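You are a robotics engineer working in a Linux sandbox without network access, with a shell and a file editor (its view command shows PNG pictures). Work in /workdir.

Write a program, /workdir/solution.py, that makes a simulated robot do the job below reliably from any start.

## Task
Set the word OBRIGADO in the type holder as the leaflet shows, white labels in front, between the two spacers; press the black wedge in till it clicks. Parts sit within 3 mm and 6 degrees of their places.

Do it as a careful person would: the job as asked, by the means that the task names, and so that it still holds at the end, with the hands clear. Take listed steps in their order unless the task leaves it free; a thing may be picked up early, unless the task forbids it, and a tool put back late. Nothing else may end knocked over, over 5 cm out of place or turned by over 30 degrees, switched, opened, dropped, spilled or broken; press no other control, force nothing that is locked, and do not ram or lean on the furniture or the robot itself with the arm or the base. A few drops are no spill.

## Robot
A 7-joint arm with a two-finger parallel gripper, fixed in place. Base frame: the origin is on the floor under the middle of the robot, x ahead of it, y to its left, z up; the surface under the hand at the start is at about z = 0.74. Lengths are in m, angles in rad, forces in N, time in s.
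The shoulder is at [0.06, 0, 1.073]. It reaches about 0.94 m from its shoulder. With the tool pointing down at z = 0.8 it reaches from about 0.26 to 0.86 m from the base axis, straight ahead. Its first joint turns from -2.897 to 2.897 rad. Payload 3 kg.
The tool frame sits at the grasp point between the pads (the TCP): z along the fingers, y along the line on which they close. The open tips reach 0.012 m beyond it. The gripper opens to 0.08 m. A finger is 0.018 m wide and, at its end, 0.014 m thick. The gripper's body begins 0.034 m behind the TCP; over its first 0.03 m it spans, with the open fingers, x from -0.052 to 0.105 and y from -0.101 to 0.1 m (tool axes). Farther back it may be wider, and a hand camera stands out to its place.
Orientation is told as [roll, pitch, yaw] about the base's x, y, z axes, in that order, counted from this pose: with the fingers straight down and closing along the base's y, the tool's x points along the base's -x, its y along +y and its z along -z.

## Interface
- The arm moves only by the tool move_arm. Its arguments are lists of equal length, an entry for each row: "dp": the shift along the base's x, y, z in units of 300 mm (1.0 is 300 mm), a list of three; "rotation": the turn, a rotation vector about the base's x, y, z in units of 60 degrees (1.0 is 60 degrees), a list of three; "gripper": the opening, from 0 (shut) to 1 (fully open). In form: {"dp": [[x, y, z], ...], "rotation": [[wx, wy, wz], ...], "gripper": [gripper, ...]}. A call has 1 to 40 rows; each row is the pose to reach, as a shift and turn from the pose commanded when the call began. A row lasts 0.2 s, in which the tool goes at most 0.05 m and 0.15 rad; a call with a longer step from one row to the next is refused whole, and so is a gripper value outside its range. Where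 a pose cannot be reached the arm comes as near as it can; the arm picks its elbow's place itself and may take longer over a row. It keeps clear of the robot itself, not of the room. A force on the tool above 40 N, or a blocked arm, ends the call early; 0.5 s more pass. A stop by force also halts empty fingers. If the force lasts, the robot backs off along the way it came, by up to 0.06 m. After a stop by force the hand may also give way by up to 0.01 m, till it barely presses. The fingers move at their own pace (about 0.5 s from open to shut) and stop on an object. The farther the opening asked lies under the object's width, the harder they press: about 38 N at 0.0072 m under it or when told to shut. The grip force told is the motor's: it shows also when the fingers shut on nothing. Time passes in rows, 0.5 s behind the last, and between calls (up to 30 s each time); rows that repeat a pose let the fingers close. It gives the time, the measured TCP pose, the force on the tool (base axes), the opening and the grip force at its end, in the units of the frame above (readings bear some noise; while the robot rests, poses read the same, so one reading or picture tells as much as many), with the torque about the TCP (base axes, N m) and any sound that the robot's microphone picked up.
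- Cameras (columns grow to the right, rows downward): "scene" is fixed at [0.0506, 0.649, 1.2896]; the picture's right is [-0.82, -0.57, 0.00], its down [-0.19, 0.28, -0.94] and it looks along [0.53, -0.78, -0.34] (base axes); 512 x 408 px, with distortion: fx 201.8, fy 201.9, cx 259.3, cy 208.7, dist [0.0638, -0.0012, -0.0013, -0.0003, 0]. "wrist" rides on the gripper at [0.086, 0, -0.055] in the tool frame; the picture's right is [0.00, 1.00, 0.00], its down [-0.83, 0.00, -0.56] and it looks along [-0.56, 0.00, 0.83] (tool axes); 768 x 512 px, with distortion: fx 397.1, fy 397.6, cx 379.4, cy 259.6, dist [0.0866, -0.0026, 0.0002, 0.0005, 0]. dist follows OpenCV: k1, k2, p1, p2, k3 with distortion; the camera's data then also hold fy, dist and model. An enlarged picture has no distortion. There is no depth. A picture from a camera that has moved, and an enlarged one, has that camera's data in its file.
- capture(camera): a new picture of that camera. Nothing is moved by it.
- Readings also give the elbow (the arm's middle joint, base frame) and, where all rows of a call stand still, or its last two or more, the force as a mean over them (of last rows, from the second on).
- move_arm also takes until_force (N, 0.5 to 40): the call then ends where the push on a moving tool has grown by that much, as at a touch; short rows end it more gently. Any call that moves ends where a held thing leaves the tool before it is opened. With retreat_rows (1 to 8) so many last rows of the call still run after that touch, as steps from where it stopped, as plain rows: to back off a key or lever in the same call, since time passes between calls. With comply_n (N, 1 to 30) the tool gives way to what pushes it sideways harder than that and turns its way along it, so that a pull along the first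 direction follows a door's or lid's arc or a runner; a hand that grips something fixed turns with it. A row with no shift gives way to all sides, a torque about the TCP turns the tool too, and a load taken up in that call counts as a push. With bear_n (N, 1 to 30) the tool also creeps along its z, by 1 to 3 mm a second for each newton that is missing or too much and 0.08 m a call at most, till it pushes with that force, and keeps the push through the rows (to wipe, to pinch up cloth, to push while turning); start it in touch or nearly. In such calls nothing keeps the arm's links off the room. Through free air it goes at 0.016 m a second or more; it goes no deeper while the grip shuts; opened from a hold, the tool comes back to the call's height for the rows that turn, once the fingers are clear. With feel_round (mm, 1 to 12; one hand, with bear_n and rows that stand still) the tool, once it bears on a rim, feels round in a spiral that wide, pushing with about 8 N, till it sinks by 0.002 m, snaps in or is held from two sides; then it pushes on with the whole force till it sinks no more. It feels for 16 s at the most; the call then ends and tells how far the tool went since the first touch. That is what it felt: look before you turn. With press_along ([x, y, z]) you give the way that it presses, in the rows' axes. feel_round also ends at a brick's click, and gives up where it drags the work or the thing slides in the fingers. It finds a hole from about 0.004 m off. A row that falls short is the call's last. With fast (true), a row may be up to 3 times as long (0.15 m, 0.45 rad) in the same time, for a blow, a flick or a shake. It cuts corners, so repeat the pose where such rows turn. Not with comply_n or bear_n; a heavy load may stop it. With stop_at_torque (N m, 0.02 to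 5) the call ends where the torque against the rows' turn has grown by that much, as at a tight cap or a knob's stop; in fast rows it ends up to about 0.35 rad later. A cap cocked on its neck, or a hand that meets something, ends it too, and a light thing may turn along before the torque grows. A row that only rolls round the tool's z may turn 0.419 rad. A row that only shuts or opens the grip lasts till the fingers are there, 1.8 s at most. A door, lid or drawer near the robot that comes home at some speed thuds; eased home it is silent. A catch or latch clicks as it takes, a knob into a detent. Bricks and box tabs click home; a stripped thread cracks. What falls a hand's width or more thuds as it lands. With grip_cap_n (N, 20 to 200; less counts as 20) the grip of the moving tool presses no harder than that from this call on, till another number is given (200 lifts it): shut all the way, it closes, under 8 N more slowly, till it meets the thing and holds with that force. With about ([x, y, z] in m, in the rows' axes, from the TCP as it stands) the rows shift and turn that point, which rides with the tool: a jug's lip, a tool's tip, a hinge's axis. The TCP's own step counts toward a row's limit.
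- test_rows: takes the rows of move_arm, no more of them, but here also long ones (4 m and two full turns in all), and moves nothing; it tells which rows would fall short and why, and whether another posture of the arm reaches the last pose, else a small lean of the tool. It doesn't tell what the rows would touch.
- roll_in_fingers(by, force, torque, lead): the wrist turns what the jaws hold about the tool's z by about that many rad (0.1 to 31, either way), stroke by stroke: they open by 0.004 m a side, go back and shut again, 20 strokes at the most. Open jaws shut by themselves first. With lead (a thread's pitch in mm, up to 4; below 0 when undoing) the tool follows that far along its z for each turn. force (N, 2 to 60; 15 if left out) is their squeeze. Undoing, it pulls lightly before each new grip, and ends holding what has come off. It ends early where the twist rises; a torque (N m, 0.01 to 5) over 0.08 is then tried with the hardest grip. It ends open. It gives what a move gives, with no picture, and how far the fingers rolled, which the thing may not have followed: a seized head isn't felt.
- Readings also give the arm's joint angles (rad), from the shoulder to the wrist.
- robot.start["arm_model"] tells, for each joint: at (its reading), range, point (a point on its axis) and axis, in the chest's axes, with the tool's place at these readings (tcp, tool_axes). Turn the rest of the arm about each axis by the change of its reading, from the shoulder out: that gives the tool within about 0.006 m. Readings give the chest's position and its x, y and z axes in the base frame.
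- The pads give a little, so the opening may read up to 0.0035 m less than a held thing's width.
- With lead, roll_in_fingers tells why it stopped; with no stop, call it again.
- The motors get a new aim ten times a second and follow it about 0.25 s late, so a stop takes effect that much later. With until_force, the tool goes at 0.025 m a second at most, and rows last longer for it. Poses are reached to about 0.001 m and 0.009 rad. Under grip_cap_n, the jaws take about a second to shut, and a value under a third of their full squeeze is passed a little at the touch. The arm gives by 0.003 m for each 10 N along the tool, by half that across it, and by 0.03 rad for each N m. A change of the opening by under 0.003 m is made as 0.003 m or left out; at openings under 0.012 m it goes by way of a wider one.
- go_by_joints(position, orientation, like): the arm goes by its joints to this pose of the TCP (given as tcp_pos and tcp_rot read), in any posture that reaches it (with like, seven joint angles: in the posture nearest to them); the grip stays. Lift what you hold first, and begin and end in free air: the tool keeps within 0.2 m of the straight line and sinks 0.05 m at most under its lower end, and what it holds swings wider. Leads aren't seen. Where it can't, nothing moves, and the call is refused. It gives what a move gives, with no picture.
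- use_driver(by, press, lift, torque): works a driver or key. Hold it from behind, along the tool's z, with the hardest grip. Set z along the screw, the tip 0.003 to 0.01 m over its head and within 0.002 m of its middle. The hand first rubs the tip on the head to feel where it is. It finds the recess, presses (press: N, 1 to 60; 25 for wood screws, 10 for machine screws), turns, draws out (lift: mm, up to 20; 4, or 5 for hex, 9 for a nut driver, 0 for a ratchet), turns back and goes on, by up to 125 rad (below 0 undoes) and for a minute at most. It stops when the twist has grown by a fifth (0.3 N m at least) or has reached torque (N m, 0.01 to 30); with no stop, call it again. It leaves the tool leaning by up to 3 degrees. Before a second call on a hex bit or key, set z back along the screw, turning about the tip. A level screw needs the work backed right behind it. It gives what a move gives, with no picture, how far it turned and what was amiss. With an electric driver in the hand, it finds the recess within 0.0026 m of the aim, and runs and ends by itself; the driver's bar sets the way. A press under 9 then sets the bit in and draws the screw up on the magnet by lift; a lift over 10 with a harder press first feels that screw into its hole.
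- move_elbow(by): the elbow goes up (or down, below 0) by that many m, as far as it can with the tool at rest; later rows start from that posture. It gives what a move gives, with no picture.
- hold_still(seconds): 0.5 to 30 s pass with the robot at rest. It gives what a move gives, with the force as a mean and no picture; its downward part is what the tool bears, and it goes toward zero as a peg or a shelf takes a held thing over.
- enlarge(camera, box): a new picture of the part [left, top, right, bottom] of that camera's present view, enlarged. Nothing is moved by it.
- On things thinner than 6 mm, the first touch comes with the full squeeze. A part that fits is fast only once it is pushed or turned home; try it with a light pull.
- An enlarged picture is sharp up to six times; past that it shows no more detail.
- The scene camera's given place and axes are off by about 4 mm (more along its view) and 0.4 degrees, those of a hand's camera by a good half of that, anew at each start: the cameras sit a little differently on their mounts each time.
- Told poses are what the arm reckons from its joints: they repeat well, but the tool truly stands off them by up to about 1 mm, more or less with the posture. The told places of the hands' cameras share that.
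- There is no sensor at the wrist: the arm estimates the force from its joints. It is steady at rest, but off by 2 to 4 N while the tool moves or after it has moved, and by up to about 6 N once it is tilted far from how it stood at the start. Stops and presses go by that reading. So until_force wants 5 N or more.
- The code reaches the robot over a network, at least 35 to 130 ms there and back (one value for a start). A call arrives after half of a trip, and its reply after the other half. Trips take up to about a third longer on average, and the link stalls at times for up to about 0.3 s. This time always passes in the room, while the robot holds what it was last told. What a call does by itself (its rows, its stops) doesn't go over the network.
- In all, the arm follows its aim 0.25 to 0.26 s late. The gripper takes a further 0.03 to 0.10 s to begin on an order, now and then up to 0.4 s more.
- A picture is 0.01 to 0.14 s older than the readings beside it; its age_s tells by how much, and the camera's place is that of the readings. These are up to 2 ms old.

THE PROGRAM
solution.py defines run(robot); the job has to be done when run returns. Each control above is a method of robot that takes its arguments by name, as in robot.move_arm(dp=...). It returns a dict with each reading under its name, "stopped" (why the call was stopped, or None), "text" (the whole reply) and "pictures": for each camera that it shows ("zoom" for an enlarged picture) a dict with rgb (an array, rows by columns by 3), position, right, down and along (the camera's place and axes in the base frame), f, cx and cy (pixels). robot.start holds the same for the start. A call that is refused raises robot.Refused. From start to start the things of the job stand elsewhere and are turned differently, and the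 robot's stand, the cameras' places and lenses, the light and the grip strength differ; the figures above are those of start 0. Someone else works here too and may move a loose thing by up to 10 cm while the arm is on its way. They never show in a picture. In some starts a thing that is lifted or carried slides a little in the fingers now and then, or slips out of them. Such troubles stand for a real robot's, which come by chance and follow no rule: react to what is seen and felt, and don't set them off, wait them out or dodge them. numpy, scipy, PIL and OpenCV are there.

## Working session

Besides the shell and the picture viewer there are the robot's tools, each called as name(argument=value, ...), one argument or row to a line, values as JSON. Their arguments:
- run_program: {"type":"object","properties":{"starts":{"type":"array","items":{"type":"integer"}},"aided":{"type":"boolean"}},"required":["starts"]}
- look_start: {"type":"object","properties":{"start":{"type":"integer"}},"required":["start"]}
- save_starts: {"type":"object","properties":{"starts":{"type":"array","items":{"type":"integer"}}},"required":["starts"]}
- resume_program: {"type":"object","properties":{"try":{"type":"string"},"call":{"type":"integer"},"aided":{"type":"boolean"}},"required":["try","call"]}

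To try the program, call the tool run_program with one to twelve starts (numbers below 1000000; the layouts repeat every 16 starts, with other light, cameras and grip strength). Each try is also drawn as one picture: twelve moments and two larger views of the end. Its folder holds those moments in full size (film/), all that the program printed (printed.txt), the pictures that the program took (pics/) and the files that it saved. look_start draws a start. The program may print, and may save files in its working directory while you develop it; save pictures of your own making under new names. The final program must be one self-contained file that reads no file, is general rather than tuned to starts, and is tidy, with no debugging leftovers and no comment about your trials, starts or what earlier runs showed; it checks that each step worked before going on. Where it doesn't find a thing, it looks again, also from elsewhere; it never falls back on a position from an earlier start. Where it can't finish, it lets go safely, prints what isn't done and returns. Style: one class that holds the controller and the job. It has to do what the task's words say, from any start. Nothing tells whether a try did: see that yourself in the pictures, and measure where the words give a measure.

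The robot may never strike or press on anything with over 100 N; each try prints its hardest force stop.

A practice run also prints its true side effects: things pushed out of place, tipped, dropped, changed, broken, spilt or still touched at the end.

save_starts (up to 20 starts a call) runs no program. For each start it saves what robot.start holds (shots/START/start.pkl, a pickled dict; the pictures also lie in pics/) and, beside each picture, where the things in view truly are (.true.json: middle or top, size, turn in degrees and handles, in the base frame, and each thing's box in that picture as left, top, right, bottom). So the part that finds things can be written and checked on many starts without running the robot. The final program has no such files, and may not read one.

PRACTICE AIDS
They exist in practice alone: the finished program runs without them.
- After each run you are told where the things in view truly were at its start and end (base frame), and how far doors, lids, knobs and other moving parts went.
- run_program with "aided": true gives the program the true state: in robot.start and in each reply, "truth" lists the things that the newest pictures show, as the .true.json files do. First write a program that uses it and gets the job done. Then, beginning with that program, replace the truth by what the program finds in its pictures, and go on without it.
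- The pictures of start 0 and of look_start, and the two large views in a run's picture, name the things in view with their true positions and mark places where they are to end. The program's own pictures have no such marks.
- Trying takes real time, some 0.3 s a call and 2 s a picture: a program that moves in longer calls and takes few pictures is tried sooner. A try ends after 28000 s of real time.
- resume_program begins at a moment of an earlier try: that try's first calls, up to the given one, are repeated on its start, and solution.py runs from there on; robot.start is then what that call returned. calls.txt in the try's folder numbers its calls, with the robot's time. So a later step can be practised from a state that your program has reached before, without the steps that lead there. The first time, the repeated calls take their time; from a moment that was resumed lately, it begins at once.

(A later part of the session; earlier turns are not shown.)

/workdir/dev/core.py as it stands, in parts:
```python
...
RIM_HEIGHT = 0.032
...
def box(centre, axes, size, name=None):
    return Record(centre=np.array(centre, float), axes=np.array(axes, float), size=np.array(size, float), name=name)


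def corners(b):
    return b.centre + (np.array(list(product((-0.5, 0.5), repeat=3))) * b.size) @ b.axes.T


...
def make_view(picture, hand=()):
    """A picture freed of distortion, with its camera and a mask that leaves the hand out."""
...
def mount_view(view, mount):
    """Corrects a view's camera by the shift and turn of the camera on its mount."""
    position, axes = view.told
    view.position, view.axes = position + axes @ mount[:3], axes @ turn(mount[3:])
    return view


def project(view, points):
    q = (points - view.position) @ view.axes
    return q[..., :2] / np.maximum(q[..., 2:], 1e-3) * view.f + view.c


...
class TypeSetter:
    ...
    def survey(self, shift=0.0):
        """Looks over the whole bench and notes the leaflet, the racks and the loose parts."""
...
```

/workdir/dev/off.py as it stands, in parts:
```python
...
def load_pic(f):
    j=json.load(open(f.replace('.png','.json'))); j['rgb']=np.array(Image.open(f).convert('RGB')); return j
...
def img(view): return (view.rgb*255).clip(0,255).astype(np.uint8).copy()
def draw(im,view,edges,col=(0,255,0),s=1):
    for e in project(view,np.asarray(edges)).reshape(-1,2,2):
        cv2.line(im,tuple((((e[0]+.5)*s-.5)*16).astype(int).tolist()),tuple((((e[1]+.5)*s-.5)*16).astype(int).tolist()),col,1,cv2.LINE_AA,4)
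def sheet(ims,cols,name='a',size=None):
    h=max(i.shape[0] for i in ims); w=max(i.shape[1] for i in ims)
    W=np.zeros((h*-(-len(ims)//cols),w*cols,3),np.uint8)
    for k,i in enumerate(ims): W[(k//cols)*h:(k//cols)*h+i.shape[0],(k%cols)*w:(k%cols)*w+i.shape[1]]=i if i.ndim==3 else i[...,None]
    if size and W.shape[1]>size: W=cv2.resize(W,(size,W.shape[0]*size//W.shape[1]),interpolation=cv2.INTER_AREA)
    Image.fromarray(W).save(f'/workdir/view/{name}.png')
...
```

run_program(
  starts=[1,5,6,8],
  aided=true,
)

```text
start 1: the program ran to its end; ended at 223 s after 136 calls; force stops 0; side effects: none; picture: runs/025_start1/film.png
truly, at the start (base frame, m): type spacer middle [0.48, 0.227, 0.749], turned -60.0 degrees; letter o type middle [0.742, -0.067, 0.76], turned -82.0 degrees; letter b type middle [0.74, 0.211, 0.76], turned -79.0 degrees; letter r type middle [0.686, -0.075, 0.76], turned -82.0 degrees; letter i type middle [0.694, 0.152, 0.76], turned -79.0 degrees; letter g type middle [0.685, 0.201, 0.76], turned -79.0 degrees; letter a type middle [0.731, 0.259, 0.76], turned -79.0 degrees; letter d type middle [0.749, 0.163, 0.76], turned -79.0 degrees; letter o type middle [0.749, -0.116, 0.76], turned -82.0 degrees; type spacer middle [0.546, 0.238, 0.749], turned -103.0 degrees; type wedge middle [0.516, 0.067, 0.748], turned 160.0 degrees
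truly, at the end (base frame, m): type spacer middle [0.48, 0.227, 0.749], turned -60.0 degrees; letter o type middle [0.671, 0.04, 0.752], turned -85.0 degrees; letter b type middle [0.664, 0.139, 0.752], turned -171.0 degrees; letter r type middle [0.685, -0.075, 0.76], turned -82.0 degrees; letter i type middle [0.694, 0.152, 0.76], turned -79.0 degrees; letter g type middle [0.685, 0.201, 0.76], turned -79.0 degrees; letter a type middle [0.731, 0.259, 0.76], turned -79.0 degrees; letter d type middle [0.749, 0.163, 0.76], turned -79.0 degrees; letter o type middle [0.593, 0.164, 0.776], turned -90.0 degrees; type spacer middle [0.593, 0.18, 0.774], turned -90.0 degrees; type wedge middle [0.516, 0.067, 0.748], turned 160.0 degrees; light type rack middle [0.713, 0.206, 0.745], turned -79.0 degrees; letter e type middle [0.676, 0.249, 0.76], turned -79.0 degrees; letter p type middle [0.678, -0.027, 0.76], turned -82.0 degrees; letter l type middle [0.734, -0.019, 0.76], turned -82.0 degrees; dark type rack middle [0.712, -0.071, 0.745], turned -82.0 degrees
Not done: the B lies where the hand cannot take it. Still to set: B, R, I, G, A, D, O, spacer, wedge.

start 5: the program ran to its end; ended at 538 s after 320 calls; force stops 1, the hardest at 40 N; side effects: none; picture: runs/025_start5/film.png
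truly, at the start (base frame, m): type spacer middle [0.473, 0.235, 0.749], turned -89.0 degrees; letter o type middle [0.752, -0.117, 0.76], turned -70.0 degrees; letter b type middle [0.747, 0.184, 0.76], turned -82.0 degrees; letter r type middle [0.699, -0.136, 0.76], turned -70.0 degrees; letter i type middle [0.699, 0.128, 0.76], turned -82.0 degrees; letter g type middle [0.692, 0.176, 0.76], turned -82.0 degrees; letter a type middle [0.74, 0.233, 0.76], turned -82.0 degrees; letter d type middle [0.754, 0.136, 0.76], turned -82.0 degrees; letter o type middle [0.769, -0.163, 0.76], turned -70.0 degrees; type spacer middle [0.498, 0.118, 0.749], turned 98.0 degrees; type wedge middle [0.611, -0.171, 0.748], turned 140.0 degrees; letter p type middle [0.682, -0.09, 0.76], turned -70.0 degrees; letter l type middle [0.735, -0.071, 0.76], turned -70.0 degrees; dark type rack middle [0.726, -0.126, 0.745], turned -70.0 degrees; letter e type middle [0.685, 0.225, 0.76], turned -82.0 degrees; letter u type middle [0.716, -0.182, 0.76], turned -70.0 degrees
truly, at the end (base frame, m): type spacer middle [0.593, 0.13, 0.774], turned -90.0 degrees; letter o type middle [0.45, 0.07, 0.752], turned 97.0 degrees; letter b type middle [0.593, 0.098, 0.776], turned -90.0 degrees; letter r type middle [0.593, 0.083, 0.776], turned -90.0 degrees; letter i type middle [0.637, 0.1, 0.745], turned 177.0 degrees; letter g type middle [0.692, 0.176, 0.76], turned -82.0 degrees; letter a type middle [0.74, 0.233, 0.76], turned -82.0 degrees; letter d type middle [0.754, 0.136, 0.76], turned -82.0 degrees; letter o type middle [0.593, 0.114, 0.776], turned -90.0 degrees; type spacer middle [0.498, 0.118, 0.749], turned 98.0 degrees; type wedge middle [0.611, -0.171, 0.748],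 turned 140.0 degrees; letter e type middle [0.685, 0.225, 0.76], turned -82.0 degrees; light type rack middle [0.72, 0.18, 0.745], turned -82.0 degrees; letter p type middle [0.682, -0.09, 0.76], turned -70.0 degrees; letter l type middle [0.735, -0.071, 0.76], turned -70.0 degrees; dark type rack middle [0.726, -0.126, 0.745], turned -70.0 degrees
Not done: the I lies where the hand cannot take it. Still to set: I, G, A, D, O, spacer, wedge.

start 6: the program ran to its end; ended at 794 s after 485 calls; force stops 0; side effects: none; picture: runs/025_start6/film.png
truly, at the start (base frame, m): type spacer middle [0.435, 0.177, 0.749], turned -62.0 degrees; letter o type middle [0.711, -0.027, 0.76], turned -111.0 degrees; letter b type middle [0.761, 0.228, 0.76], turned -77.0 degrees; letter r type middle [0.658, -0.006, 0.76], turned -111.0 degrees; letter i type middle [0.717, 0.167, 0.76], turned -77.0 degrees; letter g type middle [0.706, 0.215, 0.76], turned -77.0 degrees; letter a type middle [0.749, 0.276, 0.76], turned -77.0 degrees; letter d type middle [0.772, 0.18, 0.76], turned -77.0 degrees; letter o type middle [0.693, -0.072, 0.76], turned -111.0 degrees; type spacer middle [0.524, 0.218, 0.749], turned -108.0 degrees; type wedge middle [0.487, 0.143, 0.748], turned -163.0 degrees; letter u type middle [0.641, -0.052, 0.76], turned -111.0 degrees
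truly, at the end (base frame, m): type spacer middle [0.435, 0.177, 0.749], turned -62.0 degrees; letter o type middle [0.454, 0.03, 0.752], turned -86.0 degrees; letter b type middle [0.761, 0.228, 0.76], turned -77.0 degrees; letter r type middle [0.658, -0.006, 0.76], turned -111.0 degrees; letter i type middle [0.717, 0.167, 0.76], turned -77.0 degrees; letter g type middle [0.706, 0.215, 0.76], turned -77.0 degrees; letter a type middle [0.749, 0.276, 0.76], turned -77.0 degrees; letter d type middle [0.772, 0.18, 0.76], turned -77.0 degrees; letter o type middle [0.593, 0.164, 0.778], turned -90.0 degrees; type spacer middle [0.593, 0.18, 0.774], turned -90.0 degrees; type wedge middle [0.487, 0.143, 0.748], turned -163.0 degrees; letter u type middle [0.641, -0.052, 0.76], turned -111.0 degrees; letter p type middle [0.676, 0.039, 0.76], turned -111.0 degrees; dark type rack middle [0.685, -0.016, 0.745], turned -111.0 degrees; letter e type middle [0.695, 0.263, 0.76], turned -77.0 degrees; light type rack middle [0.733, 0.221, 0.745], turned -77.0 degrees
Not done: too much went wrong. Still to set: O, B, R, I, G, A, D, O, spacer, wedge.

start 8: the program ran to its end; ended at 787 s after 490 calls; force stops 0; side effects: none; picture: runs/025_start8/film.png
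truly, at the start (base frame, m): type spacer middle [0.677, 0.122, 0.749], turned -126.0 degrees; letter o type middle [0.733, -0.118, 0.76], turned -55.0 degrees; letter b type middle [0.759, 0.24, 0.76], turned -87.0 degrees; letter r type middle [0.687, -0.15, 0.76], turned -55.0 degrees; letter i type middle [0.705, 0.189, 0.76], turned -87.0 degrees; letter g type middle [0.703, 0.238, 0.76], turned -87.0 degrees; letter a type middle [0.757, 0.289, 0.76], turned -87.0 degrees; letter d type middle [0.761, 0.191, 0.76], turned -87.0 degrees; letter o type middle [0.761, -0.158, 0.76], turned -55.0 degrees; type spacer middle [0.532, 0.262, 0.749], turned -58.0 degrees; type wedge middle [0.564, 0.186, 0.748], turned 48.0 degrees; letter p type middle [0.659, -0.11, 0.76], turned -55.0 degrees; letter l type middle [0.704, -0.078, 0.76], turned -55.0 degrees; dark type rack middle [0.71, -0.134, 0.745], turned -55.0 degrees; letter u type middle [0.715, -0.19, 0.76], turned -55.0 degrees; light type rack middle [0.731, 0.239, 0.745], turned -87.0 degrees
truly, at the end (base frame, m): type spacer middle [0.593, 0.13, 0.774], turned -90.0 degrees; letter o type middle [0.593, 0.114, 0.776], turned -90.0 degrees; letter b type middle [0.593, 0.098, 0.776], turned -90.0 degrees; letter r type middle [0.593, 0.083, 0.776], turned -90.0 degrees; letter i type middle [0.593, 0.07, 0.776], turned -90.0 degrees; letter g type middle [0.593, 0.056, 0.776], turned -90.0 degrees; letter a type middle [0.593, 0.038, 0.776], turned -90.0 degrees; letter d type middle [0.593, 0.021, 0.776], turned -90.0 degrees; letter o type middle [0.593, 0.004, 0.776], turned -90.0 degrees; type spacer middle [0.593, -0.012, 0.774], turned -90.0 degrees; type wedge middle [0.593, -0.029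, 0.78], turned -90.0 degrees; letter p type middle [0.659, -0.11, 0.76], turned -55.0 degrees; letter l type middle [0.704, -0.078, 0.76], turned -55.0 degrees; dark type rack middle [0.71, -0.134, 0.745], turned -55.0 degrees; light type rack middle [0.731, 0.239, 0.745], turned -87.0 degrees; letter e type middle [0.701, 0.287, 0.76], turned -87.0 degrees
The word is set and the wedge is in.
```

```bash
cd /workdir && for n in 1 5; do tail -4 runs/025_start$n/log.txt | cut -c1-260 | grep -v survey; done; grep -v 'note_leaflet\|still_there' runs/025_start6/log.txt | sed -n 8,40p | cut -c1-170 | sed 's/survey.*rack:[^ ]* [^ ]*\]/survey/'; cat > /tmp/a.py <<'E'
exec(open('/workdir/dev/off.py').read())
import re
def last(run,k=2,kind='zoom'): return sorted(glob.glob(f'runs/{run}/pics/*{kind}.png'),key=lambda f:int(re.findall(r'(\d+)_'+kind,f)[0]))[-k:]
sheet([load_pic(f)['rgb'] for r in ('025_start1','025_start5','025_start6') for f in last(r)],2,'a',1100)
E
python /tmp/a.py
```

```text
#135 inspect B [0.6631 0.1395 0.7518] yaw -170 up [ 0.91  0.02 -0.42] q 0.21 | letter b type d [-0.9  0.5 -0.2] yaw -171.0 tilt 119
>> Not done: the B lies where the hand cannot take it. Still to set: B, R, I, G, A, D, O, spacer, wedge.
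cpu 23
#319 inspect I [0.6364 0.1005 0.7465] yaw 177 up [1. 0. 0.] q 0.22 | letter i type d [-0.6  0.5  1.5] yaw 177.0 tilt 90
>> Not done: the I lies where the hand cannot take it. Still to set: I, G, A, D, O, spacer, wedge.
cpu 47
#56 plan [0.574 0.237 0.763 0.    0.    1.331] open 0.034 goal None
#61 pick w 0.0192 of 0.0200
   ! DROP -0.05 [-0.138 -0.02   0.073]
>> Part 1: injected drop.
#76 survey rack:0.12[ 0.685 -0.018] spacer:0.26[0.575 0.24 ] sp
#80 inspect spacer [0.575  0.2398 0.7491] yaw -104 up [-0.  0. -1.] q 0.27 | type spacer d [ 1.  -0.2 -0.9] yaw -104.0 tilt 0
#81 plan [0.574 0.236 0.762 0.    0.    1.331] open 0.034 goal None
#86 pick w 0.0192 of 0.0200
#91 feel_round ['[-0.001, 0.0, -0.0072]']
#92 enter_slot slot_y -0.6 dz [ 3.8 -0.4  0.6]
#97 seat_part dx -0.36
#99 check_row s:0.38[0.1 0.5] min s:0.38[0.1 0.5]
#103 inspect O [ 0.6932 -0.073   0.7594] yaw -112 up [0. 0. 1.] q 0.28 | letter o type d [ 0.2 -1.  -0.6] yaw -111.0 tilt 0
#104 plan [ 0.693 -0.074  0.77   0.     0.     1.195] open 0.034 goal None
#109 pick w 0.0196 of 0.0200
   ! DROP 0.99 [-0.059  0.     0.081]
>> Part 2: injected drop.
#126 survey G:0.96 U:0.95 O:0.94 P:0.94 A:0.94 B:0.93 L:0.92 E:0.92 R:0.92 I:0.90 D:0.89 rack:0.22[0.734 0.22 ] rack:0.13[ 0.685 -0.018] O:0.11[0.697 0.448] spacer:0.18[0
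#130 inspect O [ 0.7111 -0.0274  0.7594] yaw -112 up [0. 0. 1.] q 0.29 | letter o type d [ 0.1 -0.4 -0.6] yaw -111.0 tilt 0
#131 plan [ 0.71  -0.029  0.77   0.     0.     1.193] open 0.034 goal None
#136 pick w 0.0196 of 0.0200
>> Part 2: it would not go into the slot.
#156 put_down O [0.453  0.0291 0.7513] yaw -86 up [-0. -0.  1.] q 0.00
#168 survey U:0.95 G:0.95 L:0.94 I:0.93 P:0.92 A:0.91 O:0.89 R:0.88 D:0.88 B:0.86 E:0.85 rack:0.22[0.735 0.22 ] rack:0.12[ 0.685 -0.018] O:0.12[0.697 0.448] spacer:0.19[0
#172 inspect O [0.4535 0.0286 0.7519] yaw -87 up [-0.  0.  1.] q 0.32 | letter o type d [ 0.5 -0.4 -0.1] yaw -86.0 tilt 0
#173 plan [0.454 0.027 0.763 0.    0.    1.622] open 0.034 goal None
#178 pick w 0.0196 of 0.0200
>> Part 2: it would not go into the slot.
#197 put_down O [0.4533 0.0287 0.7516] yaw -86 up [-0.01 -0.    1.  ] q 0.00
#209 survey P:0.95 I:0.94 U:0.94 G:0.93 A:0.93 O:0.92 R:0.91 L:0.90 D:0.88 B:0.88 E:0.84 rack:0.23[0.735 0.22 ] rack:0.13[ 0.685 -0.018] O:0.11[0.698 0.452] spacer:0.17[0
#213 inspect O [0.4538 0.0288 0.7516] yaw -86 up [-0. -0.  1.] q 0.33 | letter o type d [ 0.8 -0.2 -0.4] yaw -86.0 tilt 0
#214 plan [0.454 0.027 0.763 0.    0.    1.635] open 0.034 goal None
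#219 pick w 0.0196 of 0.0200
```

View /workdir/view/a.png

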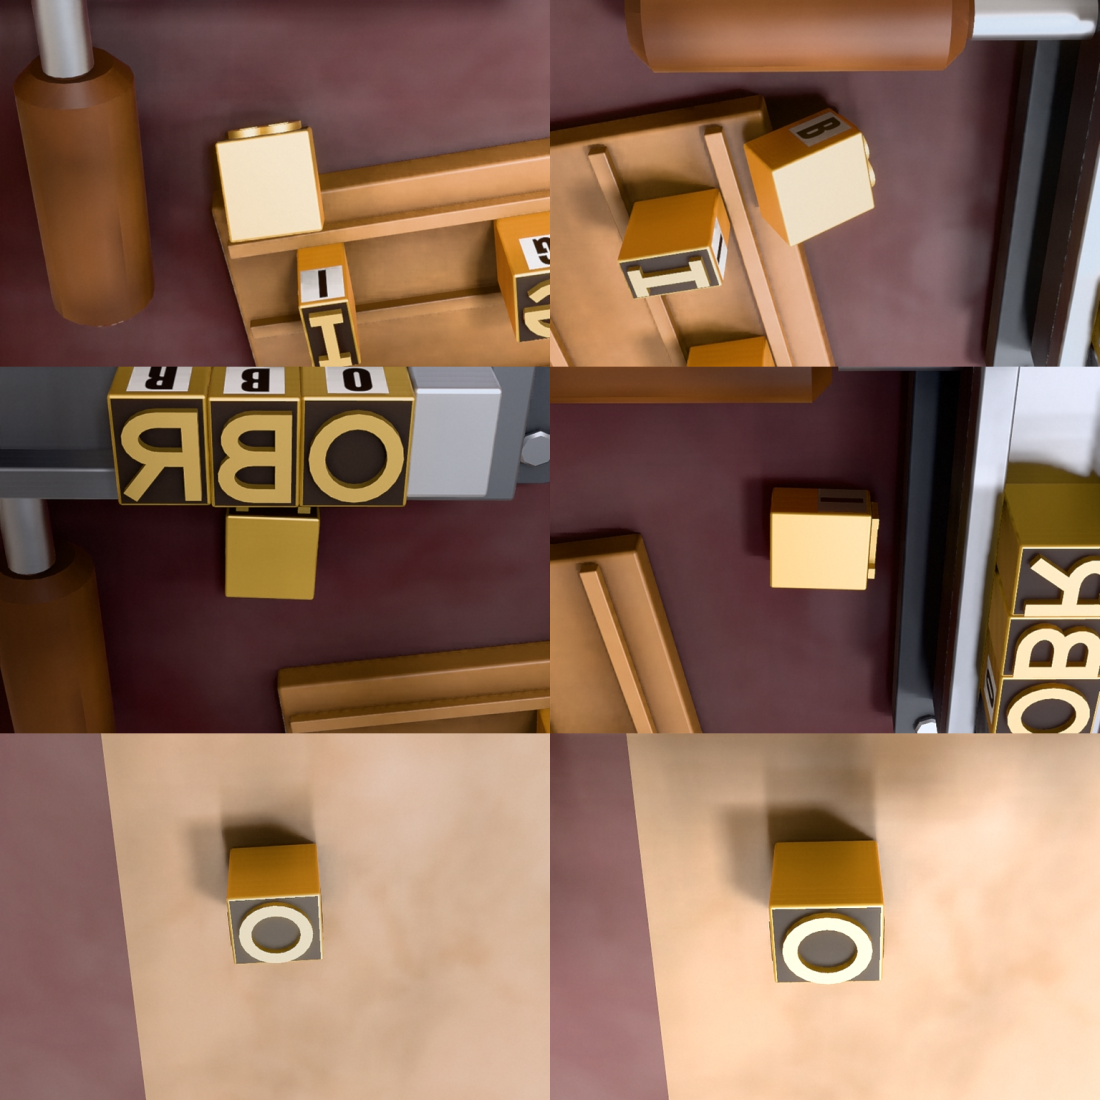

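```bash
cd /workdir
cat > /tmp/a.py <<'E'
exec(open('/workdir/dev/off.py').read())
st=pickle.load(open('runs/025_start5/state.pkl','rb')); H=st['holder']
def ob(p): return H.centre+(np.array(p,float)-RIM_HEIGHT*Z)@H.axes.T
fs=sorted(glob.glob('runs/025_start5/pics/0[0-2]*wrist.png'))[1:11]
ims=[]
for f in (fs[4],fs[5],fs[7]):
    v=mount_view(make_view(load_pic(f)),st['mount']); c=project(v,ob((0,0.055,0.02))).astype(int); s=3
    im=cv2.resize(img(v),None,fx=s,fy=s,interpolation=cv2.INTER_CUBIC)
    for cen,size in (((0,0.032,0.02),(0.010,0.032,0.010)),((0,0.077,0.02),(0.024,0.060,0.024)),((0,0,0.004),(0.212,0.054,0.008))):
        k=corners(box(ob(cen),H.axes,size)); draw(im,v,[[k[a],k[b]] for a in range(8) for b in range(a) if bin(a^b).count('1')==1],s=s)
    ims.append(im[max(0,s*c[1]-330):s*c[1]+330,max(0,s*c[0]-330):s*c[0]+330])
sheet(ims,3,'a',1700)
E
python /tmp/a.py
```

```text
(no output)
```

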